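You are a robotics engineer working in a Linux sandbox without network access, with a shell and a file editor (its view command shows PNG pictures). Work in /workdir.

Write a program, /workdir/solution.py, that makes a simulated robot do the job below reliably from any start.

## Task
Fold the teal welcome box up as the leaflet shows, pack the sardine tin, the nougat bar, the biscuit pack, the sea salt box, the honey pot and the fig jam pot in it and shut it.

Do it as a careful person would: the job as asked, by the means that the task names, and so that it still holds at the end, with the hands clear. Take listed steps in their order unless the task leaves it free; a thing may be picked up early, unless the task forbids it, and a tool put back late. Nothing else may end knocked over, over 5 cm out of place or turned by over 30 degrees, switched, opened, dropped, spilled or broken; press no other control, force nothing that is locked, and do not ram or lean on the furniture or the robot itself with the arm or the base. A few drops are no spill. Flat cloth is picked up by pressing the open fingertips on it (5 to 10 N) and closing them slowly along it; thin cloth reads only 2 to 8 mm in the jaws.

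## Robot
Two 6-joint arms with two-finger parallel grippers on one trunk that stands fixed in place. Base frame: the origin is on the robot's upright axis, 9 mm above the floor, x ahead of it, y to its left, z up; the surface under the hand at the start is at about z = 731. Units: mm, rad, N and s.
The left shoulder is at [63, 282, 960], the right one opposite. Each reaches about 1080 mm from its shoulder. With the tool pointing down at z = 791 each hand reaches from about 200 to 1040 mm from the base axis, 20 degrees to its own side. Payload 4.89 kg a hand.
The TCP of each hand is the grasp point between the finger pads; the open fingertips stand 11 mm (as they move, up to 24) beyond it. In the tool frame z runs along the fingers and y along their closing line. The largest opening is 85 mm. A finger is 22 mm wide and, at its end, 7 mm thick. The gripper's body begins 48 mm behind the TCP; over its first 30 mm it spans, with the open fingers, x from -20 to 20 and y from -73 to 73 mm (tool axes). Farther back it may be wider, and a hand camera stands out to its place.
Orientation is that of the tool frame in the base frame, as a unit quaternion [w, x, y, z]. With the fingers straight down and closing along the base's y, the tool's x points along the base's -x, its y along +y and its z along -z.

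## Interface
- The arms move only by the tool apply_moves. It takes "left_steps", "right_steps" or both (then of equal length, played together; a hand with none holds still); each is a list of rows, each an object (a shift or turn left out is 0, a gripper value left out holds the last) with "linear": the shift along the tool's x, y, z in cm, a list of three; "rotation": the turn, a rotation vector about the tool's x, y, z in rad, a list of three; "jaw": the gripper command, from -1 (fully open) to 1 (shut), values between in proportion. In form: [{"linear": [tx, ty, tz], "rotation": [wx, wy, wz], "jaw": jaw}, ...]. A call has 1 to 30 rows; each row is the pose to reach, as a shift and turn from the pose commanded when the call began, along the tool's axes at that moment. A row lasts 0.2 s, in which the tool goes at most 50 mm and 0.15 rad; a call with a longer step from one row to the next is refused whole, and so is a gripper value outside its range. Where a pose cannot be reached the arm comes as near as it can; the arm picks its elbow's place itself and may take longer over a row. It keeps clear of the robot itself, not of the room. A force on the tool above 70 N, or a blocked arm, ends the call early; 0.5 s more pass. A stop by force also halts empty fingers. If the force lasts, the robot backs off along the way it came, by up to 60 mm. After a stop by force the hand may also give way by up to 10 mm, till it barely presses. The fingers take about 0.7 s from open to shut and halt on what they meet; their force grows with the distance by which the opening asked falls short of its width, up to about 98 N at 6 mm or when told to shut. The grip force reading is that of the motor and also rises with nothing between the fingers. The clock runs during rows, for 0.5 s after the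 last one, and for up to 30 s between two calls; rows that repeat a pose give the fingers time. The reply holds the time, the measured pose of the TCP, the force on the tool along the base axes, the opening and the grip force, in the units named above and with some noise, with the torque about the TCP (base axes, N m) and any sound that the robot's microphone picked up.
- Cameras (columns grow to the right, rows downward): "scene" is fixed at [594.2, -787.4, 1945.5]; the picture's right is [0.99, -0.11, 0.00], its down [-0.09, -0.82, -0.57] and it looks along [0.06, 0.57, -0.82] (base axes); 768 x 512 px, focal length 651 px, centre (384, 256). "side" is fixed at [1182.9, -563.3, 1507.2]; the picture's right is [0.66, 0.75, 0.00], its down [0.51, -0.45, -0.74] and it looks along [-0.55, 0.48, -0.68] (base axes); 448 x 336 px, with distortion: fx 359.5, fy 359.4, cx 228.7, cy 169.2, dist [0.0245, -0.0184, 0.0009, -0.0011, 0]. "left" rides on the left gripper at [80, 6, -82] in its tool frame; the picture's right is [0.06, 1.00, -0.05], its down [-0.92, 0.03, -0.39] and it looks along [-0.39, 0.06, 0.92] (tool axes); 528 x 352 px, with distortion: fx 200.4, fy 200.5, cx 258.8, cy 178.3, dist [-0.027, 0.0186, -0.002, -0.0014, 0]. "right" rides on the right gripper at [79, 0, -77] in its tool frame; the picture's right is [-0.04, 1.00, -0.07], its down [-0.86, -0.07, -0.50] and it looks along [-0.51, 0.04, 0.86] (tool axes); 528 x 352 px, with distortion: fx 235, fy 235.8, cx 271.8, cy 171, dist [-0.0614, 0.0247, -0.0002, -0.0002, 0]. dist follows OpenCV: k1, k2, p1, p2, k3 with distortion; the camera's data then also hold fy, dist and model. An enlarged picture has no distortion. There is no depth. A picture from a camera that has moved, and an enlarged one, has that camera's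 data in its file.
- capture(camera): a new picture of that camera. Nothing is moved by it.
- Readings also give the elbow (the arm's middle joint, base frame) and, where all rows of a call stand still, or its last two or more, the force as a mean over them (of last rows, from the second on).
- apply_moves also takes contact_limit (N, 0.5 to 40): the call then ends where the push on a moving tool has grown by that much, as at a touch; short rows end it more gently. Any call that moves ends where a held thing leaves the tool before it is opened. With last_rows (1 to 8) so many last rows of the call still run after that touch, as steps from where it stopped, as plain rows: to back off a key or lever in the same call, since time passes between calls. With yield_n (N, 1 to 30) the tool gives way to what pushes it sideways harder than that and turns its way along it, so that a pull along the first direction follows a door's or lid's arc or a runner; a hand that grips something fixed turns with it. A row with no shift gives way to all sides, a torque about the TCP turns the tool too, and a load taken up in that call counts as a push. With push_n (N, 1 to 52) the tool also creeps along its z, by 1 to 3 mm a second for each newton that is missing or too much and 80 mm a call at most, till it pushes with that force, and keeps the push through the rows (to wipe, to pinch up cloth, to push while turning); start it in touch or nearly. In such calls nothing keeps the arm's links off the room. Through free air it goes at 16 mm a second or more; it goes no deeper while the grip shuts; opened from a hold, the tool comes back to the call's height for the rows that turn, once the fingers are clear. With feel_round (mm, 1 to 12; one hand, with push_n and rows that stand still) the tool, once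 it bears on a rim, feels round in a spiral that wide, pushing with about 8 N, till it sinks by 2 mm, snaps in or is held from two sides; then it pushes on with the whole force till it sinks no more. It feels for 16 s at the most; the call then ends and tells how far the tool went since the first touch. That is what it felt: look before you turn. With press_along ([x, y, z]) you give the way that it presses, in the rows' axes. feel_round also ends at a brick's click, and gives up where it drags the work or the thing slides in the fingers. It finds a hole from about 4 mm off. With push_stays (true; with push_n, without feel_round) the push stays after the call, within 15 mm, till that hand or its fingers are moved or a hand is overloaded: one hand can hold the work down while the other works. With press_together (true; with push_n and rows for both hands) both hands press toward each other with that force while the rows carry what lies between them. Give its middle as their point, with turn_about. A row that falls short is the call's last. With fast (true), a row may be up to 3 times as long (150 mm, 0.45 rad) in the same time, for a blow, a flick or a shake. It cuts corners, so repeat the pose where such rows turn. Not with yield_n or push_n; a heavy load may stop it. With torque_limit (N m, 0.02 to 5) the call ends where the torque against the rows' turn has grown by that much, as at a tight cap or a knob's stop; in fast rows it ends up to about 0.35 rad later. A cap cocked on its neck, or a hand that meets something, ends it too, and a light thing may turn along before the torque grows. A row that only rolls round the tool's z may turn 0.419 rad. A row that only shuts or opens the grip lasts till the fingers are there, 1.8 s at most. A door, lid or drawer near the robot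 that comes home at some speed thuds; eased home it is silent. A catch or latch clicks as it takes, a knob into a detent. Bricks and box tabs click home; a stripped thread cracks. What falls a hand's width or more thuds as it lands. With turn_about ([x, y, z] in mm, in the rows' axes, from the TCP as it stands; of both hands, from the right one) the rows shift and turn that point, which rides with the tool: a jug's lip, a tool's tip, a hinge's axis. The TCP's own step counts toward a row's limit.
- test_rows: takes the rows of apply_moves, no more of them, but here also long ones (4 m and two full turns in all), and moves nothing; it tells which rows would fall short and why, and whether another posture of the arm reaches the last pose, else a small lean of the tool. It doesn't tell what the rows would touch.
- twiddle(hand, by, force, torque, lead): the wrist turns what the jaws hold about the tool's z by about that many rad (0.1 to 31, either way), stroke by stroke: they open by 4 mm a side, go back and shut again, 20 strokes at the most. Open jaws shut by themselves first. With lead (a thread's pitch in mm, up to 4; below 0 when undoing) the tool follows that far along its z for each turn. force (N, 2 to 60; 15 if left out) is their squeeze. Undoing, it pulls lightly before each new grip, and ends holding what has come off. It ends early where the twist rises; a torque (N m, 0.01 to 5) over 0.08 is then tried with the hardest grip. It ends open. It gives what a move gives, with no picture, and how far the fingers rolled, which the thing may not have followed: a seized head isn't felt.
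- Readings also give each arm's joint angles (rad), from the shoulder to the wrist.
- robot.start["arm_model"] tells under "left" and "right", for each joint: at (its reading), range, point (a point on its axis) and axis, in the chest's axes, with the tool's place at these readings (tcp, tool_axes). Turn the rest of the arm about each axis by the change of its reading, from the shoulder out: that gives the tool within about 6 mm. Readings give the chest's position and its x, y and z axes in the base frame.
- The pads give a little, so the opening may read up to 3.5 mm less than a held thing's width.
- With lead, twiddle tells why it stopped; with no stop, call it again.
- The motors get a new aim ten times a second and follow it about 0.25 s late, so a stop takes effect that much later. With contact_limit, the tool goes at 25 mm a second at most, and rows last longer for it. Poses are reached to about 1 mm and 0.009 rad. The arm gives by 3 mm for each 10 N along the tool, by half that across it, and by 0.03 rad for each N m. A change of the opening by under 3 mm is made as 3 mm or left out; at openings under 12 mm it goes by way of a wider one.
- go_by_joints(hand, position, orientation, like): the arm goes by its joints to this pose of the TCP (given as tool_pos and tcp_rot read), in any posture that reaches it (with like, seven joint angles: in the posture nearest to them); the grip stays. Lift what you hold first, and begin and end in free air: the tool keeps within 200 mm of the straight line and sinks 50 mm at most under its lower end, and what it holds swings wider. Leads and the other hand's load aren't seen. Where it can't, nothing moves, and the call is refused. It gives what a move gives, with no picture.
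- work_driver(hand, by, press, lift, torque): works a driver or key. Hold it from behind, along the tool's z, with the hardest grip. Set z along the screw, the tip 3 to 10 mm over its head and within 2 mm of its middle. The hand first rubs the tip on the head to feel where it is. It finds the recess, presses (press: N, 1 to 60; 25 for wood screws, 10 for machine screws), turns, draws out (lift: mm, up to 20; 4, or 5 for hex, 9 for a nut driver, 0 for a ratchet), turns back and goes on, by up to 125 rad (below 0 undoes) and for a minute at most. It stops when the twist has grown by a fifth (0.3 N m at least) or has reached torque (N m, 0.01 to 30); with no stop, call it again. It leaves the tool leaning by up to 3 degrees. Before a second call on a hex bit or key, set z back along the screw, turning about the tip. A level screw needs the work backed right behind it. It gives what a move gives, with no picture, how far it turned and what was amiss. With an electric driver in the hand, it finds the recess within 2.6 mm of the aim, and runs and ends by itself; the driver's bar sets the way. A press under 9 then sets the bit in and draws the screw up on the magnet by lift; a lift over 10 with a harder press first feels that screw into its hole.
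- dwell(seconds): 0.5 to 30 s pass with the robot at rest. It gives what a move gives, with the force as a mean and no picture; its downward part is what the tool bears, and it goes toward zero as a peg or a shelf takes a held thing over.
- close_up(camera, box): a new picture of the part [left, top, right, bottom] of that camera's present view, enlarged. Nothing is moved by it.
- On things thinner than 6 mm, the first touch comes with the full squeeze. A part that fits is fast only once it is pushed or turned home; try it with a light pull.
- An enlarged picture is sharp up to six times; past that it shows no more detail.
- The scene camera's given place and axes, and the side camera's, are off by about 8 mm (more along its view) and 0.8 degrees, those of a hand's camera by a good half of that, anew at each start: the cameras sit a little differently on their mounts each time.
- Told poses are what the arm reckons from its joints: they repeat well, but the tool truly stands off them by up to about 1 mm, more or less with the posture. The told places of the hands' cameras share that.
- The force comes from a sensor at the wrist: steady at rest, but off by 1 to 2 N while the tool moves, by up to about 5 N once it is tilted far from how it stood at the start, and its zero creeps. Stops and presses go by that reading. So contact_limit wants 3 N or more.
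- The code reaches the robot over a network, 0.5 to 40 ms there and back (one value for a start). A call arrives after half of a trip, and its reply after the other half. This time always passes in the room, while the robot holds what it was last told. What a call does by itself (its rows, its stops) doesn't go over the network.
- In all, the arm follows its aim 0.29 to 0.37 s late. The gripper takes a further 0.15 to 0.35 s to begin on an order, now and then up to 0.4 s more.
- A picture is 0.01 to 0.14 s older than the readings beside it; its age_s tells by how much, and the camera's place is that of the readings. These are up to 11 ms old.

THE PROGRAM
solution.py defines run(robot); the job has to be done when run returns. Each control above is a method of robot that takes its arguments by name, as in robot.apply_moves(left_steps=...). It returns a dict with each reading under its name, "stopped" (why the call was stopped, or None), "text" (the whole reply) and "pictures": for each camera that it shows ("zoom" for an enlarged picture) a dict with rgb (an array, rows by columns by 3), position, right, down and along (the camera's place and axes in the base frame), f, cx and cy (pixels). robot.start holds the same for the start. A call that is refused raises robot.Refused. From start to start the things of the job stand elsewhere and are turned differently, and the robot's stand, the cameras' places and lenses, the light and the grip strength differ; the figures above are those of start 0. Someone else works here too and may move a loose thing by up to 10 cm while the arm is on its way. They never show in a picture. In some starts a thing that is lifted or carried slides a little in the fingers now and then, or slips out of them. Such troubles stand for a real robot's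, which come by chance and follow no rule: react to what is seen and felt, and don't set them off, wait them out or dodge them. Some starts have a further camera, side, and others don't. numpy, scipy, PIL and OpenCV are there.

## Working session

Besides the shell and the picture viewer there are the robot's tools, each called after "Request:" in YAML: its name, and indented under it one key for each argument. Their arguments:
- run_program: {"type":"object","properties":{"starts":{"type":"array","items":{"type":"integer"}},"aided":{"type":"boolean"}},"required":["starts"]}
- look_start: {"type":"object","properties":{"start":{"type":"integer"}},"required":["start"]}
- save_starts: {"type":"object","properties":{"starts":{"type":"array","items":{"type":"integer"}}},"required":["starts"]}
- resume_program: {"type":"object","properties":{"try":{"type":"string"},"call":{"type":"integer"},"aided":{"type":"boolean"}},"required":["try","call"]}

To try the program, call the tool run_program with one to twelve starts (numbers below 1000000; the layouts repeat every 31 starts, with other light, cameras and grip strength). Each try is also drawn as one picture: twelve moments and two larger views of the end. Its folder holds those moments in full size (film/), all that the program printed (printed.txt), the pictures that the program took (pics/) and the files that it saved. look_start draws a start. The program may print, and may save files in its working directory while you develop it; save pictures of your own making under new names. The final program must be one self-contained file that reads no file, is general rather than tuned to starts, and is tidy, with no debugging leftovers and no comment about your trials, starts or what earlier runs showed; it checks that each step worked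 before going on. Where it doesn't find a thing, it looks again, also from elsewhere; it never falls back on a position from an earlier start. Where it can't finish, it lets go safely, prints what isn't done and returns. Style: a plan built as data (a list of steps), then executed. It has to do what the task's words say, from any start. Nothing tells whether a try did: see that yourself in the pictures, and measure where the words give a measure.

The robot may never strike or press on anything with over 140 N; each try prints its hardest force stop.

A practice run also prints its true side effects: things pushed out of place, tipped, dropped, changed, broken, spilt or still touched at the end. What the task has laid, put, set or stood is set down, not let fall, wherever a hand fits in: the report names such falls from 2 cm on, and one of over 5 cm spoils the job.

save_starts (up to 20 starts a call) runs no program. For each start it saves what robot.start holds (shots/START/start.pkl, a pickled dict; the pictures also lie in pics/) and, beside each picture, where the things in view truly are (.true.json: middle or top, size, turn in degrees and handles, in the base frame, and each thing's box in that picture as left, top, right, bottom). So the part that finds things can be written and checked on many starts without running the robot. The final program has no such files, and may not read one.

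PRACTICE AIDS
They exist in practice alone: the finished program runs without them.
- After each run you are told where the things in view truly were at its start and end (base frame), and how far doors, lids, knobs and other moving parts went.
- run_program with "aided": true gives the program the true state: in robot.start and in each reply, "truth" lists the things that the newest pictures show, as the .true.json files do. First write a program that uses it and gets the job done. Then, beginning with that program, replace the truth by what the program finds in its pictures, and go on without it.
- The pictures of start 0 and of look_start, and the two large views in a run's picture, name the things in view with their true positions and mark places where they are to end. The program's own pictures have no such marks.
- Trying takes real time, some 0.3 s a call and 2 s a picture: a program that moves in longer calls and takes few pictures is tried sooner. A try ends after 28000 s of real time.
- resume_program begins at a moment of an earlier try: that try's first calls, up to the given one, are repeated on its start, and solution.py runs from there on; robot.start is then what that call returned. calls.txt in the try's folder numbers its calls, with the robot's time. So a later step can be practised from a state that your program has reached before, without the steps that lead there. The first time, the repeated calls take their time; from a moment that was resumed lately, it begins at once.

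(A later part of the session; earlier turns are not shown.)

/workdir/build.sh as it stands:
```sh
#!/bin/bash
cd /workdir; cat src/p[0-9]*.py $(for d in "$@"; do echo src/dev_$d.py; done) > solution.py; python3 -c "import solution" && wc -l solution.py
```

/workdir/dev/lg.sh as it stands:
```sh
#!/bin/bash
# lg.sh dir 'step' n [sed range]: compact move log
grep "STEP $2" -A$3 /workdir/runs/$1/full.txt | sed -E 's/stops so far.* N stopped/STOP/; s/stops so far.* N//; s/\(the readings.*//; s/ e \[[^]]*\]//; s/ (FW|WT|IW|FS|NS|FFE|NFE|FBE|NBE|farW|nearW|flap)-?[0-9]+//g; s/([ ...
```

```bash
cd /workdir && dev/lg.sh 086_start109 shut_lid 40; grep -n "def shut_lid" -A75 src/p6_fold.py
```

```text
STEP shut_lid after call 694
 c695 r [1 330 230] F [1 -2 -0] w84.7/0 BW1 lid6
 c697 l [-28 -90 168] F [0 -0 0] w0.0/77
 c699 l [0 -107 28] F [-0 0 0] w0.0/77
 c700 l [0 -97 27] F [-0 -0 0] w0.0/77
 c701 r [0 355 7] F [1 -2 -0] w0.0/72 lid6
 c702 r [0 279 41] F [2 -3 -1] w0.0/72 lid8
 c703 r [-0 101 51] F [1 -0 -0] w0.0/72 BW76 lid17
 c704 r [-0 5 87] F [1 -2 0] w0.0/72 BW90 lid67
 c705 l [0 -136 83] F [-0 -0 0] w0.0/77 BW90 lid67
 c706 l [0 -84 60] F [0 -1 1] w0.0/87 BW88 lid70
 c707 r [-0 -3 68] F [2 0 4] w0.0/72 BW90 lid80
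 c707 l [0 -87 53] F [0 -3 0] w0.0/86 BW90 lid80
 c708 l [0 -106 56] F [-0 0 -0] w0.0/77 BW90 lid82
 c709 l [0 -58 99] F [-0 0 0] w0.0/76 BW88 lid84
 c710 l [0 -58 73] F [0 -0 0] w0.0/76 BW88 lid85
 c711 l [0 -58 66] F [-0 -0 1] w0.0/86 BW87 lid88
 c712 l [0 -58 58] F [0 -0 1] w0.0/86 BW87 lid91
 c713 l [0 -58 53] F [0 -1 1] w0.0/87 BW87 lid92
 c714 r [-0 85 137] F [1 -2 -1] w0.0/72 lid92
 c715 r [114 262 350] F [-0 -0 -1] w0.0/72 lid92
 c716 l [60 -110 150] F [-0 0 0] w84.7/0 lid92
c694 shut_lid BW=1/1 lid=5/6 lid=98/92 flap=90/87 | lid92 e-1,-0,0
STEP push_back after call 718
c718 push_back | lid92 e-1,-0,0
 c720 l [116 -539 350] F [-0 0 0] w0.0/77 BW87 lid92
 c720 r [114 260 350] F [-0 -0 -1] w0.0/72 BW87 lid92
401:def shut_lid(job):
402-    """The right hand swings the lid down while the left tucks the flap in and then presses it flush."""
403-    arms = job.arms
404-
405-    def on_lid(wall, lid, radius, lean=45):
406-        normal = upright(wall + lid - 90)
407-        point = vec(0, HALF_Y, 1.5) + WALL * upright(wall) + radius * upright(wall + lid) + 1.5 * normal
408-        return against(point, normal, tool(0, 0, lean))
409-
410-    def face_at(y, z, lean=6):
411-        rot = tool(-90, 0, -lean)
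412-        return vec(0, y, z) + PAD * rot[:, 0], rot, 0
413-
414-    def on_flap(flap):
415-        tip = vec(0, HALF_Y, 1.5 + WALL) + LID * upright(158) + FLAP * upright(158 + flap) + 1.5 * upright(68 + flap)
416-        return face_at(tip[1], tip[2] - 7)
417-
418-    wide_open = lid_slope(job.angles) < 90
419-    job.angles["flap"] = 58.0
420-    low = np.clip(seen_slope(job) - 8, 2, 18)
421-    if wide_open:
422-        arms.hover("left", (-30, -90, 170), tool(0, 10), 0, 170)
423-        job.eyes.track_box("left")
424-    arms.travel("left", face_at(-HALF_Y - 12, 33, 30), 120)
425-    arms.move("left", face_at(-HALF_Y - 1, 33, 30), step=6)
426-    arms.travel("right", on_lid(low, 3, 215, 40), 200)
427-    arms.move("right", on_lid(low, 3, 170, 50), on_lid(max(low, 14), 3, 150, 60), step=20)
428-    # The wings pass the ears only if the back wall stands upright: push at its top, then go on over the lid's crease.
429-    way = (35, 3, 150), (55, 3, 150), (75, 3, 150), (35, 52, 15), (50, 40, 10), (70, 20, 8), (80, 10, 8)
430-    arms.move("right", *(on_lid(*point, 55) for point in way), step=15)
431-    way = (0, 8, 55), (15, 22), (30, 32), (45, 42), (58, 55), (68, 70), (70, 83)
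432-    arms.move_gently("right", *(on_lid(89, *point) for point in way))
433-    arms.move("left", face_at(-125, 33, 30), face_at(-125, 85), step=20)
434-    arms.move("left", *map(on_flap, (50, 60, 70, 80, 90, 100)), face_at(-73, 62), step=5)
435-    arms.move_together({"right": [on_lid(89, 76, 83), on_lid(89, 80, 84), on_lid(89, 85, 85)],
436-                        "left": [face_at(-73, 56), face_at(-74, 56), face_at(-76, 56)]}, step=2.5)
437-    arms.move("left", face_at(-95, 57), step=8)
438-    arms.travel("left", (vec(0, -58, 100), tool(-90), 0), 105)
439-    free = arms.force("left")
440-    for z in (74, 66, 58, 52.5):
441-        arms.move("left", (vec(0, -58, z), tool(-90), 0), step=6)
442-        if (arms.force("left") - free)[2] > 6:
443-            break
444-    arms.move("right", (arms.pose("right")[0] + (0, 90, 70), tool(0, 0, 30), 0), step=25)
445-    arms.rest("right")
446-    if not seen_shut(job):
447-        raise Trouble("the lid does not stay shut")
448-
449-
450-def seen_shut(job):
451-    job.arms.hover("left", (60, -110, 150), tool(-45, 15, -15), 85, 150)
452-    return job.eyes.lid_is_shut("left")
453-
454-
455-def push_back(job):
456-    """Slide the shut box away from the table's edge if it had to be folded close to it."""
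457-    arms, rot = job.arms, tool(0, 15)
458-    for _ in range(3):
459-        if room_to_edge(job, arms.frame) > 15:
460-            return
461-        way = next((way for way in range(10, 60, 5) if room_to_edge(job, arms.frame.moved(-way, 0)) > 25), 60)
462-        tip = against(vec(HALF_X + CARD / 2, 0, 16), X, rot)[0]
463-        arms.travel("left", (tip + 12 * X, rot, 70))
464-        arms.move("left", (tip - way * X, rot, None), step=5, wait=1)
465-        arms.move("left", (tip + (12 - way) * X, rot, None))
466-        arms.frame = arms.frame.moved(-way, 0)
467-        arms.hover("left", (-20, -80, 170), tool(0, 10), 85)
468-        job.eyes.track_box("left")
469-        if not seen_shut(job):
470-            raise Trouble("the lid has come open")
471-    raise Trouble("the box still stands at the table's edge")
472-
```

View /workdir/runs/086_start109/film.png

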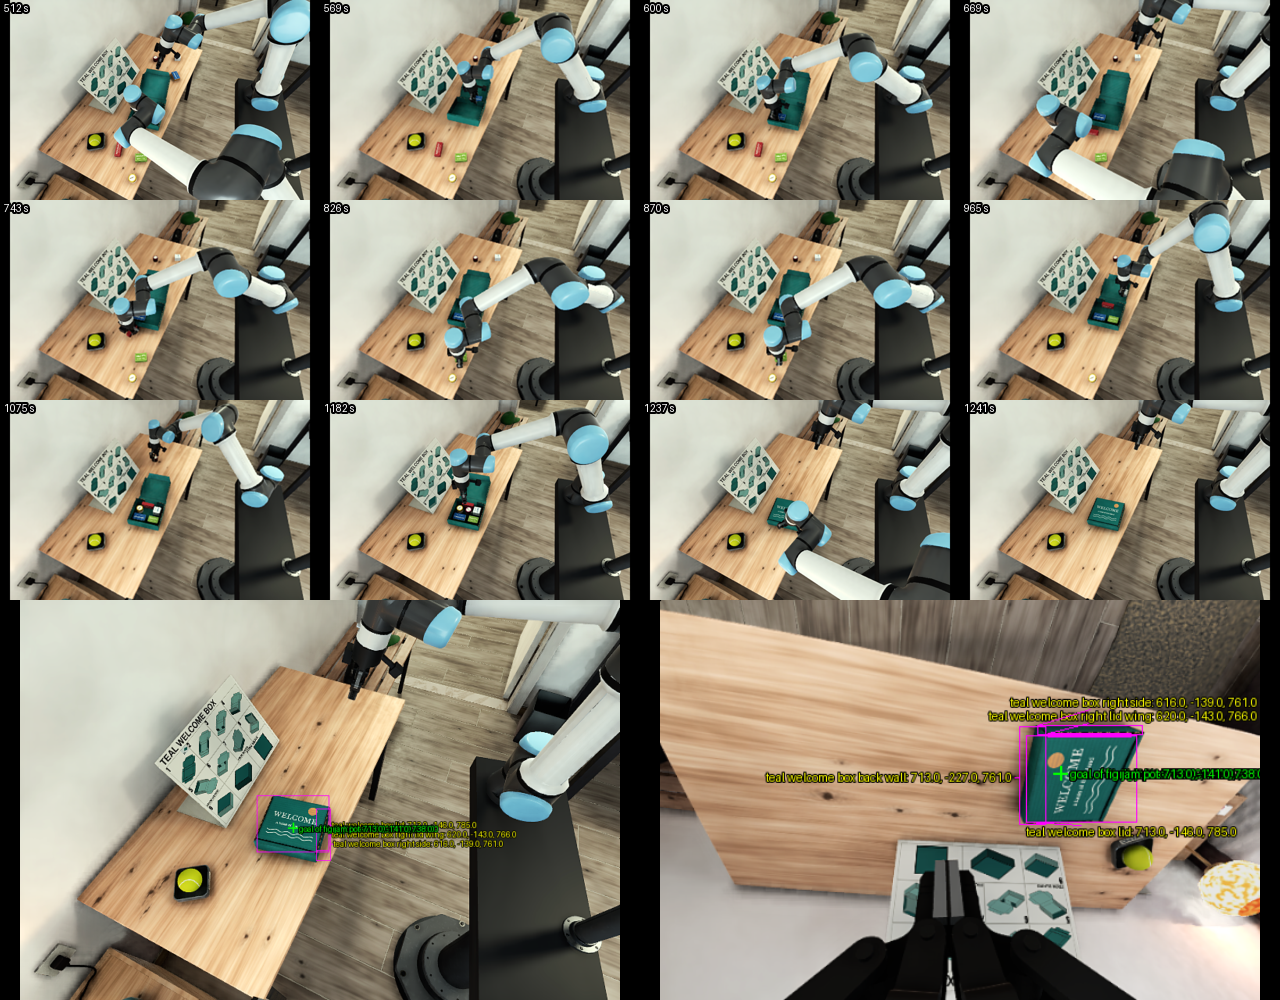

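```bash
cd /workdir && ./build.sh && (python3 -m pyflakes solution.py 2>/dev/null || echo "no pyflakes"); grep -n "truth\|open(\|pickle\|imwrite\|TODO\|debug" solution.py; python3 - <<'E'
import ast,re
s=open('/workdir/solution.py').read()
t=ast.parse(s)
names=[n.name for n in ast.walk(t) if isinstance(n,(ast.FunctionDef,ast.ClassDef))]
for n in set(names):
    if len(re.findall(r'\b'+n+r'\b',s))<2: print('unused',n)
for n in t.body:
    if isinstance(n,ast.Assign):
        for x in ast.walk(n.targets[0]):
            if isinstance(x,ast.Name) and len(re.findall(r'\b'+x.id+r'\b',s))<2: print('unused const',x.id)
E
grep -n "print(" solution.py; cp solution.py solution_087.py
```

```text
1979 solution.py
no pyflakes
unused run
471:def without_print(paint, size):
673:        stripes = view.without_hands(without_print(view.teal, 13) - view.teal)
718:    def footprint(self):
722:        return np.vstack([self.footprint(), self.frame.to_base(raised(rim_points(self.outline(), 6)[0], 0))])
781:    paint = without_print(np.nan_to_num(sample(view.colours[thing.paint], pixels)), 1 if thing.lid else 5)
799:    paints = [without_print(view.colours[thing.paint], 2 + (2 if thing.lid else 7) * scale)
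1004:        standing &= outside(grid, thing.footprint()[:, :2]) > 15
1326:    return seen and outside(frame.from_base(job.things[name].footprint()), rectangle(-90, 90, -68, 84)).max() < 0
1950:            print(f"Trying again: {trouble}.")
1973:            print(f"Stopped: {trouble}. Not done: {'; '.join(step[0] for step in PLAN[number:])}.")
1976:        print("The box is folded, packed and shut.")
```

Request:
run_program:
  starts: [112,113,114,115,116,117,118,119,120,121,122,123]

```text
start 112: the program ran to its end; ended at 924 s after 460 calls; force stops 1, the hardest at 70 N; side effects: none; picture: runs/087_start112/film.png
truly, at the start (base frame, mm): teal welcome box middle [816.0, -23.0, 741.0], turned 178.0 degrees; sardine tin middle [754.0, -429.0, 750.0], turned 56.0 degrees; teal welcome box inside top [816.0, -25.0, 743.0], turned 178.0 degrees; nougat bar middle [852.0, 351.0, 751.0], turned -97.0 degrees; biscuit pack middle [971.0, -387.0, 754.0], turned -66.0 degrees; sea salt box middle [784.0, 457.0, 758.0], turned -87.0 degrees; honey pot middle [1078.0, -278.0, 758.0], turned 135.0 degrees; fig jam pot middle [912.0, 477.0, 758.0], turned -153.0 degrees; teal welcome box right lid wing middle [697.0, -240.0, 741.0], turned to 0.0 degrees (shut 90.0, open 0.0); teal welcome box right back ear middle [691.0, -130.0, 741.0], turned to 0.0 degrees (shut 90.0, open 0.0); teal welcome box right front ear middle [699.0, 93.0, 741.0], turned to -0.0 degrees (shut 90.0, open 0.0); teal welcome box lid middle [808.0, -241.0, 741.0], turned to 0.0 degrees (shut 90.0, open 0.0); teal welcome box back wall middle [812.0, -135.0, 741.0], turned to -0.0 degrees (shut 90.0, open 0.0); teal welcome box right side middle [695.0, -19.0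, 741.0], turned to 0.0 degrees (shut 90.0, open 0.0); teal welcome box lid flap middle [804.0, -342.0, 741.0], turned to 0.0 degrees (shut 90.0, open 0.0); teal welcome box inner wall middle [822.0, 143.0, 741.0], turned to -0.0 degrees (shut 90.0, open 0.0)
truly, at the end (base frame, mm): teal welcome box middle [830.0, -65.0, 741.0], turned 152.0 degrees; sardine tin middle [885.0, -58.0, 753.0], turned -29.0 degrees; teal welcome box inside top [829.0, -66.0, 743.0], turned 152.0 degrees; nougat bar middle [821.0, -130.0, 754.0], turned 151.0 degrees; biscuit pack middle [802.0, -11.0, 757.0], turned -28.0 degrees; sea salt box middle [762.0, -71.0, 761.0], turned -119.0 degrees; honey pot middle [869.0, -107.0, 761.0], turned 152.0 degrees; fig jam pot middle [819.0, -80.0, 761.0], turned 164.0 degrees
truly, parts that move: teal welcome box right lid wing turns from 90 (shut) to 0 (open) degrees: 0 at the start, 0 to 130.6 on the way, 87.8 at the end; teal welcome box right back ear turns from 90 (shut) to 0 (open) degrees: 0 at the start, -65.8 to 114.9 on the way, 89.4 at the end; teal welcome box right front ear turns from 90 (shut) to 0 (open) degrees: -0 at the start, -65.9 to 113.6 on the way, 89.6 at the end; teal welcome box lid turns from 90 (shut) to 0 (open) degrees: 0 at the start, -1.2 to 93 on the way, 93 at the end; teal welcome box back wall turns from 90 (shut) to 0 (open) degrees: -0 at the start, -0 to 90.5 on the way, 87.4 at the end; teal welcome box right side turns from 90 (shut) to 0 (open) degrees: 0 at the start, 0 to 158 on the way, 89.3 at the end; teal welcome box lid flap turns from 90 (shut) to 0 (open) degrees: 0 at the start, -4.2 to 114.8 on the way, 86.6 at the end; teal welcome box inner wall turns from 90 (shut) to 0 (open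) degrees: -0 at the start, -0 to 108.7 on the way, 98.1 at the end
Trying again: stopped in row 14 (right hand): the force on the tool passed its limit at 70 N (the readings are from after the stop); the commanded pose is now the measured one.
The box is folded, packed and shut.

start 113: the program ran to its end; ended at 856 s after 430 calls; force stops 0; side effects: none; picture: runs/087_start113/film.png
truly, at the start (base frame, mm): teal welcome box middle [779.0, 130.0, 741.0], turned -166.0 degrees; sardine tin middle [790.0, 516.0, 750.0], turned -79.0 degrees; teal welcome box inside top [779.0, 129.0, 742.0], turned -166.0 degrees; nougat bar middle [793.0, -280.0, 751.0], turned 115.0 degrees; biscuit pack middle [639.0, 468.0, 754.0], turned 64.0 degrees; sea salt box middle [968.0, -224.0, 755.0], turned -113.0 degrees; honey pot middle [1062.0, -92.0, 758.0], turned 160.0 degrees; fig jam pot middle [769.0, 602.0, 758.0], turned 131.0 degrees; teal welcome box inner wall middle [739.0, 292.0, 741.0], turned to -0.0 degrees (shut 90.0, open 0.0); teal welcome box wall top middle [745.0, 265.0, 741.0], turned to -0.0 degrees (shut 90.0, open 0.0); teal welcome box front wall middle [752.0, 238.0, 741.0], turned to -0.0 degrees (shut 90.0, open 0.0); teal welcome box right front ear middle [634.0, 210.0, 741.0], turned to -0.0 degrees (shut 90.0, open 0.0); teal welcome box left front ear middle [869.0, 269.0, 741.0], turned to -0.0 degrees (shut 90.0, open 0.0); teal welcome box right side middle [662.0, 101.0, 741.0], turned to 0.0 degrees (shut 90.0, open 0.0); tennis ball middle [912.0, 583.0, 776.0], turned -152.0 degrees; teal welcome box left side middle [897.0, 160.0, 741.0], turned to 0.0 degrees (shut 90.0, open 0.0)
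truly, at the end (base frame, mm): teal welcome box middle [771.0, 124.0, 741.0], turned -166.0 degrees; sardine tin middle [801.0, 169.0, 753.0], turned 14.0 degrees; teal welcome box inside top [771.0, 122.0, 742.0], turned -166.0 degrees; nougat bar middle [809.0, 69.0, 754.0], turned -166.0 degrees; biscuit pack middle [716.0, 143.0, 757.0], turned 13.0 degrees; sea salt box middle [725.0, 73.0, 758.0], turned -76.0 degrees; honey pot middle [829.0, 117.0, 761.0], turned -158.0 degrees; fig jam pot middle [771.0, 107.0, 761.0], turned 100.0 degrees; teal welcome box wall top middle [751.0, 205.0, 790.0], turned to 81.2 degrees (shut 90.0, open 0.0); teal welcome box right front ear middle [685.0, 188.0, 766.0], turned to 89.6 degrees (shut 90.0, open 0.0); teal welcome box front wall middle [750.0, 208.0, 765.0], turned to 89.5 degrees (shut 90.0, open 0.0); teal welcome box inner wall middle [752.0, 201.0, 767.0], turned to 97.8 degrees (shut 90.0, open 0.0); teal welcome box lid flap middle [753.0, 197.0, 769.0], turned to 87.0 degrees (shut 90.0, open 0.0); teal welcome box left front ear middle [816.0, 221.0, 766.0], turned to 89.6 degrees (shut 90.0, open 0.0)
truly, parts that move: teal welcome box inner wall turns from 90 (shut) to 0 (open) degrees: -0 at the start, -0 to 109.6 on the way, 97.8 at the end; teal welcome box wall top turns from 90 (shut) to 0 (open) degrees: -0 at the start, -0 to 97.9 on the way, 81.2 at the end; teal welcome box front wall turns from 90 (shut) to 0 (open) degrees: -0 at the start, -0 to 90.6 on the way, 89.5 at the end; teal welcome box right front ear turns from 90 (shut) to 0 (open) degrees: -0 at the start, -68.2 to 112.1 on the way, 89.6 at the end; teal welcome box left front ear turns from 90 (shut) to 0 (open) degrees: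 -0 at the start, -63.3 to 113.9 on the way, 89.6 at the end; teal welcome box right side turns from 90 (shut) to 0 (open) degrees: 0 at the start, 0 to 158.8 on the way, 89.2 at the end; teal welcome box left side turns from 90 (shut) to 0 (open) degrees: 0 at the start, 0 to 157.2 on the way, 89.6 at the end; teal welcome box right back ear turns from 90 (shut) to 0 (open) degrees: 0 at the start, -68.2 to 117.5 on the way, 84.6 at the end
The box is folded, packed and shut.

start 114: the program ran to its end; ended at 992 s after 489 calls; force stops 0; side effects: none; picture: runs/087_start114/film.png
truly, at the start (base frame, mm): teal welcome box middle [785.0, 39.0, 740.0], turned 150.0 degrees; sardine tin middle [863.0, 371.0, 750.0], turned 117.0 degrees; teal welcome box inside top [784.0, 38.0, 741.0], turned 150.0 degrees; nougat bar middle [879.0, -450.0, 749.0], turned 178.0 degrees; biscuit pack middle [663.0, -371.0, 753.0], turned -5.0 degrees; sea salt box middle [781.0, 419.0, 754.0], turned 139.0 degrees; honey pot middle [679.0, 305.0, 756.0], turned -38.0 degrees; fig jam pot middle [869.0, -340.0, 756.0], turned 39.0 degrees; teal welcome box right front ear middle [737.0, 197.0, 740.0], turned to -0.0 degrees (shut 90.0, open 0.0); teal welcome box lid flap middle [625.0, -237.0, 740.0], turned to 0.0 degrees (shut 90.0, open 0.0); teal welcome box inner wall middle [869.0, 183.0, 740.0], turned to -0.0 degrees (shut 90.0, open 0.0); teal welcome box right side middle [680.0, 100.0, 740.0], turned to 0.0 degrees (shut 90.0, open 0.0); teal welcome box wall top middle [855.0, 160.0, 740.0], turned to -0.0 degrees (shut 90.0, open 0.0); teal welcome box left lid wing middle [771.0, -207.0, 740.0], turned to 0.0 degrees (shut 90.0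, open 0.0); teal welcome box front wall middle [841.0, 135.0, 740.0], turned to -0.0 degrees (shut 90.0, open 0.0); teal welcome box lid middle [676.0, -149.0, 740.0], turned to 0.0 degrees (shut 90.0, open 0.0)
truly, at the end (base frame, mm): teal welcome box middle [777.0, 30.0, 740.0], turned 150.0 degrees; sardine tin middle [829.0, 40.0, 753.0], turned 150.0 degrees; teal welcome box inside top [776.0, 28.0, 741.0], turned 150.0 degrees; nougat bar middle [766.0, -36.0, 752.0], turned 150.0 degrees; biscuit pack middle [749.0, 82.0, 756.0], turned -30.0 degrees; honey pot middle [815.0, -15.0, 759.0], turned -146.0 degrees; fig jam pot middle [765.0, 13.0, 759.0], turned -4.0 degrees
truly, parts that move: teal welcome box right front ear turns from 90 (shut) to 0 (open) degrees: -0 at the start, -57.3 to 113.9 on the way, 89.6 at the end; teal welcome box lid flap turns from 90 (shut) to 0 (open) degrees: 0 at the start, -3.9 to 113.5 on the way, 87.2 at the end; teal welcome box inner wall turns from 90 (shut) to 0 (open) degrees: -0 at the start, -0 to 109 on the way, 98.4 at the end; teal welcome box right side turns from 90 (shut) to 0 (open) degrees: 0 at the start, 0 to 155.5 on the way, 89.6 at the end; teal welcome box wall top turns from 90 (shut) to 0 (open) degrees: -0 at the start, -0 to 98.7 on the way, 80.7 at the end; teal welcome box left lid wing turns from 90 (shut) to 0 (open) degrees: 0 at the start, 0 to 167.3 on the way, 89 at the end; teal welcome box front wall turns from 90 (shut) to 0 (open) degrees: -0 at the start, -0 to 90.7 on the way, 89.5 at the end; teal welcome box lid turns from 90 (shut) to 0 (open) degrees: 0 at the start, 0 to 92.4 on the way, 92.4 at the end
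The box is folded, packed and shut.

start 115: the program ran to its end; ended at 884 s after 445 calls; force stops 0; side effects: none; picture: runs/087_start115/film.png
truly, at the start (base frame, mm): teal welcome box middle [816.0, -71.0, 744.0], turned 154.0 degrees; sardine tin middle [879.0, -403.0, 753.0], turned -174.0 degrees; teal welcome box inside top [815.0, -72.0, 745.0], turned 154.0 degrees; nougat bar middle [862.0, 201.0, 754.0], turned -107.0 degrees; biscuit pack middle [846.0, -618.0, 757.0], turned 32.0 degrees; sea salt box middle [753.0, 232.0, 760.0], turned 8.0 degrees; honey pot middle [831.0, 361.0, 761.0], turned 23.0 degrees; fig jam pot middle [772.0, -512.0, 761.0], turned -26.0 degrees; teal welcome box lid flap middle [678.0, -358.0, 744.0], turned to 0.0 degrees (shut 90.0, open 0.0); teal welcome box right lid wing middle [621.0, -221.0, 744.0], turned to 0.0 degrees (shut 90.0, open 0.0); teal welcome box lid middle [722.0, -267.0, 744.0], turned to 0.0 degrees (shut 90.0, open 0.0); teal welcome box right back ear middle [659.0, -118.0, 744.0], turned to 0.0 degrees (shut 90.0, open 0.0); teal welcome box left lid wing middle [821.0, -318.0, 744.0], turned to 0.0 degrees (shut 90.0, open 0.0); teal welcome box back wall middle [768.0, -171.0, 744.0], turned to -0.0 degrees (shut 90.0, open 0.0); teal welcome box right front ear middle [756.0, 83.0, 744.0], turned to -0.0 degrees (shut 90.0, open 0.0); teal welcome box right side middle [707.0, -18.0, 744.0], turned to 0.0 degrees (shut 90.0, open 0.0)
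truly, at the end (base frame, mm): teal welcome box middle [772.0, -60.0, 744.0], turned 164.0 degrees; sardine tin middle [821.0, -38.0, 756.0], turned 165.0 degrees; nougat bar middle [779.0, -124.0, 757.0], turned 164.0 degrees; biscuit pack middle [733.0, -16.0, 760.0], turned -16.0 degrees; sea salt box middle [709.0, -81.0, 763.0], turned -16.0 degrees; honey pot middle [821.0, -90.0, 764.0], turned -57.0 degrees; fig jam pot middle [764.0, -78.0, 764.0], turned 18.0 degrees
truly, parts that move: teal welcome box lid flap turns from 90 (shut) to 0 (open) degrees: 0 at the start, -2.2 to 115.9 on the way, 86.8 at the end; teal welcome box right lid wing turns from 90 (shut) to 0 (open) degrees: 0 at the start, 0 to 130.3 on the way, 87.8 at the end; teal welcome box lid turns from 90 (shut) to 0 (open) degrees: 0 at the start, -0.1 to 92.9 on the way, 92.9 at the end; teal welcome box right back ear turns from 90 (shut) to 0 (open) degrees: 0 at the start, -68.6 to 116.2 on the way, 82.8 at the end; teal welcome box left lid wing turns from 90 (shut) to 0 (open) degrees: 0 at the start, 0 to 166.1 on the way, 88.7 at the end; teal welcome box back wall turns from 90 (shut) to 0 (open) degrees: -0 at the start, -0.2 to 90.5 on the way, 87.4 at the end; teal welcome box right front ear turns from 90 (shut) to 0 (open) degrees: -0 at the start, -68.7 to 111.1 on the way, 89.6 at the end; teal welcome box right side turns from 90 (shut) to 0 (open) degrees: 0 at the start, 0 to 158.2 on the way, 89.5 at the end
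The box is folded, packed and shut.

start 116: the program ran to its end; ended at 956 s after 510 calls; force stops 0; side effects: none; picture: runs/087_start116/film.png
truly, at the start (base frame, mm): teal welcome box middle [792.0, 16.0, 751.0], turned -169.0 degrees; sardine tin middle [656.0, 371.0, 761.0], turned 58.0 degrees; teal welcome box inside top [792.0, 15.0, 753.0], turned -169.0 degrees; nougat bar middle [767.0, -368.0, 761.0], turned -54.0 degrees; biscuit pack middle [986.0, -459.0, 766.0], turned -98.0 degrees; sea salt box middle [925.0, -393.0, 768.0], turned -116.0 degrees; honey pot middle [577.0, 401.0, 769.0], turned -11.0 degrees; fig jam pot middle [634.0, 196.0, 769.0], turned 41.0 degrees; teal welcome box right lid wing middle [723.0, -221.0, 751.0], turned to 0.0 degrees (shut 90.0, open 0.0); teal welcome box right back ear middle [693.0, -115.0, 751.0], turned to 0.0 degrees (shut 90.0, open 0.0); teal welcome box lid middle [832.0, -197.0, 751.0], turned to 0.0 degrees (shut 90.0, open 0.0); teal welcome box lid flap middle [850.0, -297.0, 751.0], turned to 0.0 degrees (shut 90.0, open 0.0); teal welcome box back wall middle [812.0, -93.0, 751.0], turned to -0.0 degrees (shut 90.0, open 0.0); teal welcome box right side middle [672.0, -6.0, 751.0], turned to 0.0 degrees (shut 90.0, open 0.0); teal welcome box inner wall middle [761.0, 180.0, 751.0], turned to -0.0 degrees (shut 90.0, open 0.0); teal welcome box right front ear middle [652.0, 105.0, 751.0], turned to -0.0 degrees (shut 90.0, open 0.0)
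truly, at the end (base frame, mm): teal welcome box middle [773.0, 3.0, 751.0], turned -161.0 degrees; sardine tin middle [801.0, 45.0, 764.0], turned 19.0 degrees; teal welcome box inside top [774.0, 1.0, 753.0], turned -161.0 degrees; nougat bar middle [817.0, -49.0, 764.0], turned 19.0 degrees; biscuit pack middle [718.0, 16.0, 769.0], turned 19.0 degrees; sea salt box middle [732.0, -53.0, 771.0], turned -71.0 degrees; honey pot middle [832.0, 2.0, 772.0], turned -84.0 degrees; fig jam pot middle [778.0, -18.0, 772.0], turned -4.0 degrees
truly, parts that move: teal welcome box right lid wing turns from 90 (shut) to 0 (open) degrees: 0 at the start, 0 to 147.3 on the way, 94 at the end; teal welcome box right back ear turns from 90 (shut) to 0 (open) degrees: 0 at the start, -58.9 to 115.2 on the way, 84.9 at the end; teal welcome box lid turns from 90 (shut) to 0 (open) degrees: 0 at the start, 0 to 92.5 on the way, 92.5 at the end; teal welcome box lid flap turns from 90 (shut) to 0 (open) degrees: 0 at the start, -1.8 to 116.5 on the way, 87.2 at the end; teal welcome box back wall turns from 90 (shut) to 0 (open) degrees: -0 at the start, -0.1 to 90.5 on the way, 87.4 at the end; teal welcome box right side turns from 90 (shut) to 0 (open) degrees: 0 at the start, 0 to 156 on the way, 89.2 at the end; teal welcome box inner wall turns from 90 (shut) to 0 (open) degrees: -0 at the start, -0 to 109 on the way, 98 at the end; teal welcome box right front ear turns from 90 (shut) to 0 (open) degrees: -0 at the start, -59 to 112.7 on the way, 89.6 at the end
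The box is folded, packed and shut.

start 117: the program ran to its end; ended at 918 s after 482 calls; force stops 0; side effects: none; picture: runs/087_start117/film.png
truly, at the start (base frame, mm): teal welcome box middle [814.0, 162.0, 748.0], turned 176.0 degrees; sardine tin middle [811.0, 483.0, 757.0], turned 103.0 degrees; teal welcome box inside top [814.0, 161.0, 749.0], turned 176.0 degrees; nougat bar middle [813.0, -259.0, 757.0], turned 79.0 degrees; biscuit pack middle [704.0, -193.0, 761.0], turned -22.0 degrees; sea salt box middle [901.0, 437.0, 763.0], turned -4.0 degrees; honey pot middle [711.0, -372.0, 764.0], turned -128.0 degrees; fig jam pot middle [916.0, 529.0, 764.0], turned 157.0 degrees; teal welcome box right lid wing middle [688.0, -50.0, 748.0], turned to 0.0 degrees (shut 90.0, open 0.0); teal welcome box right back ear middle [686.0, 60.0, 748.0], turned to 0.0 degrees (shut 90.0, open 0.0); teal welcome box lid flap middle [793.0, -156.0, 748.0], turned to 0.0 degrees (shut 90.0, open 0.0); teal welcome box lid middle [799.0, -55.0, 748.0], turned to 0.0 degrees (shut 90.0, open 0.0); teal welcome box back wall middle [806.0, 51.0, 748.0], turned to -0.0 degrees (shut 90.0, open 0.0); teal welcome box right side middle [693.0, 170.0, 748.0], turned to 0.0 degrees (shut 90.0, open 0.0)
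truly, at the end (base frame, mm): teal welcome box middle [784.0, 137.0, 748.0], turned 172.0 degrees; sardine tin middle [831.0, 164.0, 760.0], turned 173.0 degrees; teal welcome box inside top [784.0, 135.0, 749.0], turned 172.0 degrees; nougat bar middle [799.0, 73.0, 760.0], turned -8.0 degrees; biscuit pack middle [737.0, 177.0, 764.0], turned -7.0 degrees; sea salt box middle [724.0, 107.0, 766.0], turned -8.0 degrees; honey pot middle [836.0, 112.0, 767.0], turned -66.0 degrees; fig jam pot middle [778.0, 120.0, 767.0], turned -151.0 degrees; teal welcome box right front ear middle [728.0, 229.0, 772.0], turned to 89.6 degrees (shut 90.0, open 0.0); teal welcome box wall top middle [795.0, 220.0, 797.0], turned to 81.0 degrees (shut 90.0, open 0.0); teal welcome box right lid wing middle [692.0, 145.0, 778.0], turned to 90.2 degrees (shut 90.0, open 0.0); teal welcome box right side middle [688.0, 150.0, 772.0], turned to 89.7 degrees (shut 90.0, open 0.0); teal welcome box front wall middle [795.0, 223.0, 772.0], turned to 89.5 degrees (shut 90.0, open 0.0); teal welcome box lid flap middle [794.0, 212.0, 776.0], turned to 86.9 degrees (shut 90.0, open 0.0); teal welcome box inner wall middle [794.0, 216.0, 774.0], turned to 98.0 degrees (shut 90.0, open 0.0)
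truly, parts that move: teal welcome box right lid wing turns from 90 (shut) to 0 (open) degrees: 0 at the start, 0 to 131.7 on the way, 90.2 at the end; teal welcome box right back ear turns from 90 (shut) to 0 (open) degrees: 0 at the start, -69.2 to 115.1 on the way, 89.4 at the end; teal welcome box lid flap turns from 90 (shut) to 0 (open) degrees: 0 at the start, -1.8 to 116.5 on the way, 86.9 at the end; teal welcome box lid turns from 90 (shut) to 0 (open) degrees: 0 at the start, 0 to 92.7 on the way, 92.7 at the end; teal welcome box back wall turns from 90 (shut) to 0 (open) degrees: -0 at the start, -0 to 90.5 on the way, 87.4 at the end; teal welcome box right side turns from 90 (shut) to 0 (open) degrees: 0 at the start, 0 to 158.6 on the way, 89.7 at the end; teal welcome box right front ear turns from 90 (shut) to 0 (open) degrees: -0 at the start, -69.2 to 112.6 on the way, 89.6 at the end; teal welcome box inner wall turns from 90 (shut) to 0 (open) degrees: -0 at the start, -0 to 108.7 on the way, 98 at the end
The box is folded, packed and shut.

start 118: the program ran to its end; ended at 838 s after 445 calls; force stops 0; side effects: none; picture: runs/087_start118/film.png
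truly, at the start (base frame, mm): teal welcome box middle [707.0, 32.0, 732.0], turned -176.0 degrees; sardine tin middle [760.0, -360.0, 741.0], turned -141.0 degrees; teal welcome box inside top [707.0, 30.0, 734.0], turned -176.0 degrees; nougat bar middle [767.0, 297.0, 741.0], turned -6.0 degrees; biscuit pack middle [797.0, 452.0, 745.0], turned -113.0 degrees; sea salt box middle [1085.0, -361.0, 748.0], turned 103.0 degrees; honey pot middle [634.0, 328.0, 748.0], turned 140.0 degrees; fig jam pot middle [984.0, -231.0, 748.0], turned 126.0 degrees; teal welcome box inner wall middle [695.0, 198.0, 732.0], turned to -0.0 degrees (shut 90.0, open 0.0); teal welcome box wall top middle [697.0, 170.0, 732.0], turned to -0.0 degrees (shut 90.0, open 0.0); teal welcome box front wall middle [699.0, 143.0, 732.0], turned to -0.0 degrees (shut 90.0, open 0.0); teal welcome box right front ear middle [578.0, 135.0, 732.0], turned to -0.0 degrees (shut 90.0, open 0.0); teal welcome box left front ear middle [820.0, 153.0, 732.0], turned to -0.0 degrees (shut 90.0, open 0.0); teal welcome box right side middle [586.0, 22.0, 732.0], turned to 0.0 degrees (shut 90.0, open 0.0); tennis ball middle [917.0, 377.0, 768.0], turned -78.0 degrees; teal welcome box left side middle [828.0, 41.0, 732.0], turned to 0.0 degrees (shut 90.0, open 0.0)
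truly, at the end (base frame, mm): teal welcome box middle [714.0, 28.0, 732.0], turned -176.0 degrees; sardine tin middle [757.0, 65.0, 744.0], turned -177.0 degrees; teal welcome box inside top [714.0, 26.0, 734.0], turned -176.0 degrees; nougat bar middle [742.0, -31.0, 744.0], turned 4.0 degrees; biscuit pack middle [662.0, 58.0, 748.0], turned -177.0 degrees; sea salt box middle [665.0, -12.0, 751.0], turned -87.0 degrees; honey pot middle [770.0, 16.0, 751.0], turned 57.0 degrees; fig jam pot middle [713.0, 11.0, 751.0], turned -176.0 degrees; teal welcome box wall top middle [709.0, 111.0, 782.0], turned to 81.0 degrees (shut 90.0, open 0.0)
truly, parts that move: teal welcome box inner wall turns from 90 (shut) to 0 (open) degrees: -0 at the start, -0 to 107.9 on the way, 98.1 at the end; teal welcome box wall top turns from 90 (shut) to 0 (open) degrees: -0 at the start, -0 to 99 on the way, 81 at the end; teal welcome box front wall turns from 90 (shut) to 0 (open) degrees: -0 at the start, -0 to 90.8 on the way, 89.5 at the end; teal welcome box right front ear turns from 90 (shut) to 0 (open) degrees: -0 at the start, -72.2 to 110.8 on the way, 89.6 at the end; teal welcome box left front ear turns from 90 (shut) to 0 (open) degrees: -0 at the start, -71.2 to 112.9 on the way, 89.6 at the end; teal welcome box right side turns from 90 (shut) to 0 (open) degrees: 0 at the start, 0 to 159.3 on the way, 89.5 at the end; teal welcome box left side turns from 90 (shut) to 0 (open) degrees: 0 at the start, 0 to 158.9 on the way, 89.5 at the end; teal welcome box lid flap turns from 90 (shut) to 0 (open) degrees: 0 at the start, -2.9 to 117 on the way, 86.8 at the end
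The box is folded, packed and shut.

start 119: the program ran to its end; ended at 869 s after 446 calls; force stops 0; side effects: none; picture: runs/087_start119/film.png
truly, at the start (base frame, mm): teal welcome box middle [768.0, 155.0, 749.0], turned -167.0 degrees; sardine tin middle [589.0, 590.0, 758.0], turned 2.0 degrees; teal welcome box inside top [768.0, 154.0, 751.0], turned -167.0 degrees; nougat bar middle [713.0, -276.0, 760.0], turned 22.0 degrees; biscuit pack middle [804.0, -240.0, 763.0], turned -159.0 degrees; sea salt box middle [715.0, 479.0, 765.0], turned -158.0 degrees; honey pot middle [560.0, 445.0, 767.0], turned -102.0 degrees; fig jam pot middle [659.0, -150.0, 767.0], turned 64.0 degrees; teal welcome box right lid wing middle [711.0, -85.0, 749.0], turned to 0.0 degrees (shut 90.0, open 0.0); teal welcome box right back ear middle [676.0, 19.0, 749.0], turned to 0.0 degrees (shut 90.0, open 0.0); teal welcome box lid middle [818.0, -56.0, 749.0], turned to 0.0 degrees (shut 90.0, open 0.0); teal welcome box right front ear middle [624.0, 236.0, 749.0], turned to -0.0 degrees (shut 90.0, open 0.0); teal welcome box right side middle [650.0, 127.0, 749.0], turned to 0.0 degrees (shut 90.0, open 0.0); teal welcome box lid flap middle [842.0, -155.0, 749.0], turned to 0.0 degrees (shut 90.0, open 0.0); teal welcome box back wall middle [794.0, 47.0, 749.0], turned to -0.0 degrees (shut 90.0, open 0.0); teal welcome box inner wall middle [729.0, 317.0, 749.0], turned to -0.0 degrees (shut 90.0, open 0.0)
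truly, at the end (base frame, mm): teal welcome box middle [737.0, 164.0, 749.0], turned -163.0 degrees; sardine tin middle [768.0, 207.0, 761.0], turned 17.0 degrees; teal welcome box inside top [737.0, 163.0, 751.0], turned -163.0 degrees; nougat bar middle [777.0, 112.0, 763.0], turned 18.0 degrees; biscuit pack middle [680.0, 180.0, 766.0], turned -162.0 degrees; sea salt box middle [695.0, 111.0, 768.0], turned -162.0 degrees; honey pot middle [796.0, 161.0, 770.0], turned 165.0 degrees; fig jam pot middle [740.0, 144.0, 770.0], turned 116.0 degrees; teal welcome box wall top middle [712.0, 244.0, 799.0], turned to 80.6 degrees (shut 90.0, open 0.0); teal welcome box right front ear middle [648.0, 224.0, 774.0], turned to 89.6 degrees (shut 90.0, open 0.0); teal welcome box front wall middle [711.0, 247.0, 774.0], turned to 89.5 degrees (shut 90.0, open 0.0); teal welcome box lid flap middle [714.0, 236.0, 779.0], turned to 87.3 degrees (shut 90.0, open 0.0); teal welcome box inner wall middle [713.0, 240.0, 775.0], turned to 98.5 degrees (shut 90.0, open 0.0); teal welcome box left front ear middle [776.0, 264.0, 774.0], turned to 89.6 degrees (shut 90.0, open 0.0); teal welcome box lid middle [739.0, 157.0, 799.0], turned to 92.3 degrees (shut 90.0, open 0.0); teal welcome box right lid wing middle [650.0, 133.0, 780.0], turned to 88.6 degrees (shut 90.0, open 0.0)
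truly, parts that move: teal welcome box right lid wing turns from 90 (shut) to 0 (open) degrees: 0 at the start, 0 to 128.9 on the way, 88.6 at the end; teal welcome box right back ear turns from 90 (shut) to 0 (open) degrees: 0 at the start, -65.9 to 116.3 on the way, 83.6 at the end; teal welcome box lid turns from 90 (shut) to 0 (open) degrees: 0 at the start, -1 to 92.3 on the way, 92.3 at the end; teal welcome box right front ear turns from 90 (shut) to 0 (open) degrees: -0 at the start, -65.9 to 111.7 on the way, 89.6 at the end; teal welcome box right side turns from 90 (shut) to 0 (open) degrees: 0 at the start, 0 to 157.2 on the way, 89.5 at the end; teal welcome box lid flap turns from 90 (shut) to 0 (open) degrees: 0 at the start, -1.1 to 117 on the way, 87.3 at the end; teal welcome box back wall turns from 90 (shut) to 0 (open) degrees: -0 at the start, -0.1 to 90.5 on the way, 87.4 at the end; teal welcome box inner wall turns from 90 (shut) to 0 (open) degrees: -0 at the start, -0 to 107.5 on the way, 98.5 at the end
Trying again: it slipped out of the fingers.
The box is folded, packed and shut.

start 120: the program ran to its end; ended at 902 s after 451 calls; force stops 0; side effects: none; picture: runs/087_start120/film.png
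truly, at the start (base frame, mm): teal welcome box middle [730.0, -182.0, 733.0], turned 159.0 degrees; sardine tin middle [784.0, 74.0, 742.0], turned -95.0 degrees; teal welcome box inside top [729.0, -184.0, 734.0], turned 159.0 degrees; nougat bar middle [793.0, -607.0, 743.0], turned 136.0 degrees; biscuit pack middle [690.0, -691.0, 745.0], turned -25.0 degrees; sea salt box middle [879.0, 216.0, 747.0], turned -107.0 degrees; honey pot middle [755.0, 157.0, 749.0], turned 110.0 degrees; fig jam pot middle [598.0, -553.0, 749.0], turned 56.0 degrees; teal welcome box right lid wing middle [548.0, -349.0, 733.0], turned to 0.0 degrees (shut 90.0, open 0.0); teal welcome box lid flap middle [616.0, -480.0, 733.0], turned to 0.0 degrees (shut 90.0, open 0.0); teal welcome box lid middle [652.0, -385.0, 733.0], turned to 0.0 degrees (shut 90.0, open 0.0); teal welcome box right back ear middle [578.0, -242.0, 733.0], turned to 0.0 degrees (shut 90.0, open 0.0); teal welcome box back wall middle [690.0, -286.0, 733.0], turned to -0.0 degrees (shut 90.0, open 0.0); teal welcome box left lid wing middle [755.0, -428.0, 733.0], turned to 0.0 degrees (shut 90.0, open 0.0); teal welcome box right front ear middle [657.0, -34.0, 733.0], turned to -0.0 degrees (shut 90.0, open 0.0); teal welcome box right side middle [617.0, -139.0, 733.0], turned to 0.0 degrees (shut 90.0, open 0.0)
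truly, at the end (base frame, mm): teal welcome box middle [716.0, -132.0, 733.0], turned 160.0 degrees; sardine tin middle [770.0, -116.0, 745.0], turned -20.0 degrees; teal welcome box inside top [715.0, -133.0, 734.0], turned 160.0 degrees; nougat bar middle [718.0, -197.0, 746.0], turned 160.0 degrees; biscuit pack middle [680.0, -82.0, 748.0], turned -20.0 degrees; sea salt box middle [653.0, -147.0, 750.0], turned -110.0 degrees; honey pot middle [763.0, -168.0, 752.0], turned 134.0 degrees; fig jam pot middle [707.0, -145.0, 752.0], turned 116.0 degrees; teal welcome box back wall middle [685.0, -214.0, 757.0], turned to 87.4 degrees (shut 90.0, open 0.0); teal welcome box right back ear middle [622.0, -186.0, 758.0], turned to 89.4 degrees (shut 90.0, open 0.0); teal welcome box left back ear middle [752.0, -234.0, 757.0], turned to 89.4 degrees (shut 90.0, open 0.0); teal welcome box lid middle [713.0, -138.0, 782.0], turned to 92.3 degrees (shut 90.0, open 0.0)
truly, parts that move: teal welcome box right lid wing turns from 90 (shut) to 0 (open) degrees: 0 at the start, 0 to 134.3 on the way, 88.2 at the end; teal welcome box lid flap turns from 90 (shut) to 0 (open) degrees: 0 at the start, -1.4 to 116.3 on the way, 87.3 at the end; teal welcome box lid turns from 90 (shut) to 0 (open) degrees: 0 at the start, 0 to 92.3 on the way, 92.3 at the end; teal welcome box right back ear turns from 90 (shut) to 0 (open) degrees: 0 at the start, -61.2 to 115.4 on the way, 89.4 at the end; teal welcome box back wall turns from 90 (shut) to 0 (open) degrees: -0 at the start, -0.1 to 90.5 on the way, 87.4 at the end; teal welcome box left lid wing turns from 90 (shut) to 0 (open) degrees: 0 at the start, 0 to 165 on the way, 88 at the end; teal welcome box right front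 ear turns from 90 (shut) to 0 (open) degrees: -0 at the start, -61.3 to 112.6 on the way, 89.6 at the end; teal welcome box right side turns from 90 (shut) to 0 (open) degrees: 0 at the start, 0 to 156.2 on the way, 89.2 at the end
The box is folded, packed and shut.

start 121: the program ran to its end; ended at 914 s after 478 calls; force stops 0; side effects: none; picture: runs/087_start121/film.png
truly, at the start (base frame, mm): teal welcome box middle [757.0, 243.0, 739.0], turned 172.0 degrees; sardine tin middle [854.0, -138.0, 748.0], turned -119.0 degrees; teal welcome box inside top [756.0, 241.0, 741.0], turned 172.0 degrees; nougat bar middle [801.0, -236.0, 749.0], turned 1.0 degrees; biscuit pack middle [732.0, 497.0, 753.0], turned -62.0 degrees; sea salt box middle [648.0, 603.0, 754.0], turned -99.0 degrees; honey pot middle [618.0, 404.0, 756.0], turned -155.0 degrees; fig jam pot middle [721.0, -238.0, 756.0], turned -177.0 degrees; teal welcome box lid flap middle [713.0, -73.0, 739.0], turned to 0.0 degrees (shut 90.0, open 0.0); teal welcome box right front ear middle [652.0, 371.0, 739.0], turned to -0.0 degrees (shut 90.0, open 0.0); teal welcome box right lid wing middle [616.0, 40.0, 739.0], turned to 0.0 degrees (shut 90.0, open 0.0); teal welcome box lid middle [727.0, 28.0, 739.0], turned to -0.0 degrees (shut 90.0, open 0.0); teal welcome box right side middle [637.0, 259.0, 739.0], turned to -0.0 degrees (shut 90.0, open 0.0); teal welcome box right back ear middle [622.0, 150.0, 739.0], turned to 0.0 degrees (shut 90.0, open 0.0); teal welcome box left lid wing middle [836.0, 9.0, 739.0], turned to 0.0 degrees (shut 90.0, open 0.0); teal welcome box back wall middle [741.0, 133.0, 739.0], turned to -0.0 degrees (shut 90.0, open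 0.0)
truly, at the end (base frame, mm): teal welcome box middle [730.0, 189.0, 739.0], turned 172.0 degrees; sardine tin middle [777.0, 218.0, 751.0], turned 172.0 degrees; nougat bar middle [745.0, 124.0, 752.0], turned -8.0 degrees; sea salt box middle [670.0, 158.0, 757.0], turned -98.0 degrees; fig jam pot middle [725.0, 171.0, 759.0], turned 143.0 degrees; teal welcome box wall top middle [742.0, 271.0, 789.0], turned to 80.9 degrees (shut 90.0, open 0.0); teal welcome box lid flap middle [741.0, 264.0, 767.0], turned to 89.7 degrees (shut 90.0, open 0.0); teal welcome box front wall middle [742.0, 275.0, 764.0], turned to 89.5 degrees (shut 90.0, open 0.0); teal welcome box inner wall middle [741.0, 268.0, 765.0], turned to 98.1 degrees (shut 90.0, open 0.0); teal welcome box right lid wing middle [639.0, 199.0, 769.0], turned to 89.7 degrees (shut 90.0, open 0.0); teal welcome box right side middle [634.0, 202.0, 764.0], turned to 89.2 degrees (shut 90.0, open 0.0); teal welcome box lid middle [730.0, 184.0, 788.0], turned to 90.5 degrees (shut 90.0, open 0.0); teal welcome box left front ear middle [808.0, 262.0, 764.0], turned to 89.6 degrees (shut 90.0, open 0.0)
truly, parts that move: teal welcome box lid flap turns from 90 (shut) to 0 (open) degrees: 0 at the start, -0.9 to 116.3 on the way, 89.7 at the end; teal welcome box right front ear turns from 90 (shut) to 0 (open) degrees: -0 at the start, -70.9 to 113.7 on the way, 89.6 at the end; teal welcome box right lid wing turns from 90 (shut) to 0 (open) degrees: 0 at the start, 0 to 131.6 on the way, 89.7 at the end; teal welcome box lid turns from 90 (shut) to 0 (open) degrees: -0 at the start, -0.1 to 90.5 on the way, 90.5 at the end; teal welcome box right side turns from 90 (shut) to 0 (open) degrees: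 -0 at the start, -0 to 159.3 on the way, 89.2 at the end; teal welcome box right back ear turns from 90 (shut) to 0 (open) degrees: 0 at the start, -70.8 to 115.6 on the way, 83.7 at the end; teal welcome box left lid wing turns from 90 (shut) to 0 (open) degrees: 0 at the start, 0 to 133.7 on the way, 90.4 at the end; teal welcome box back wall turns from 90 (shut) to 0 (open) degrees: -0 at the start, -0.2 to 90.5 on the way, 90 at the end
The box is folded, packed and shut.

start 122: the program ran to its end; ended at 935 s after 478 calls; force stops 0; side effects: none; picture: runs/087_start122/film.png
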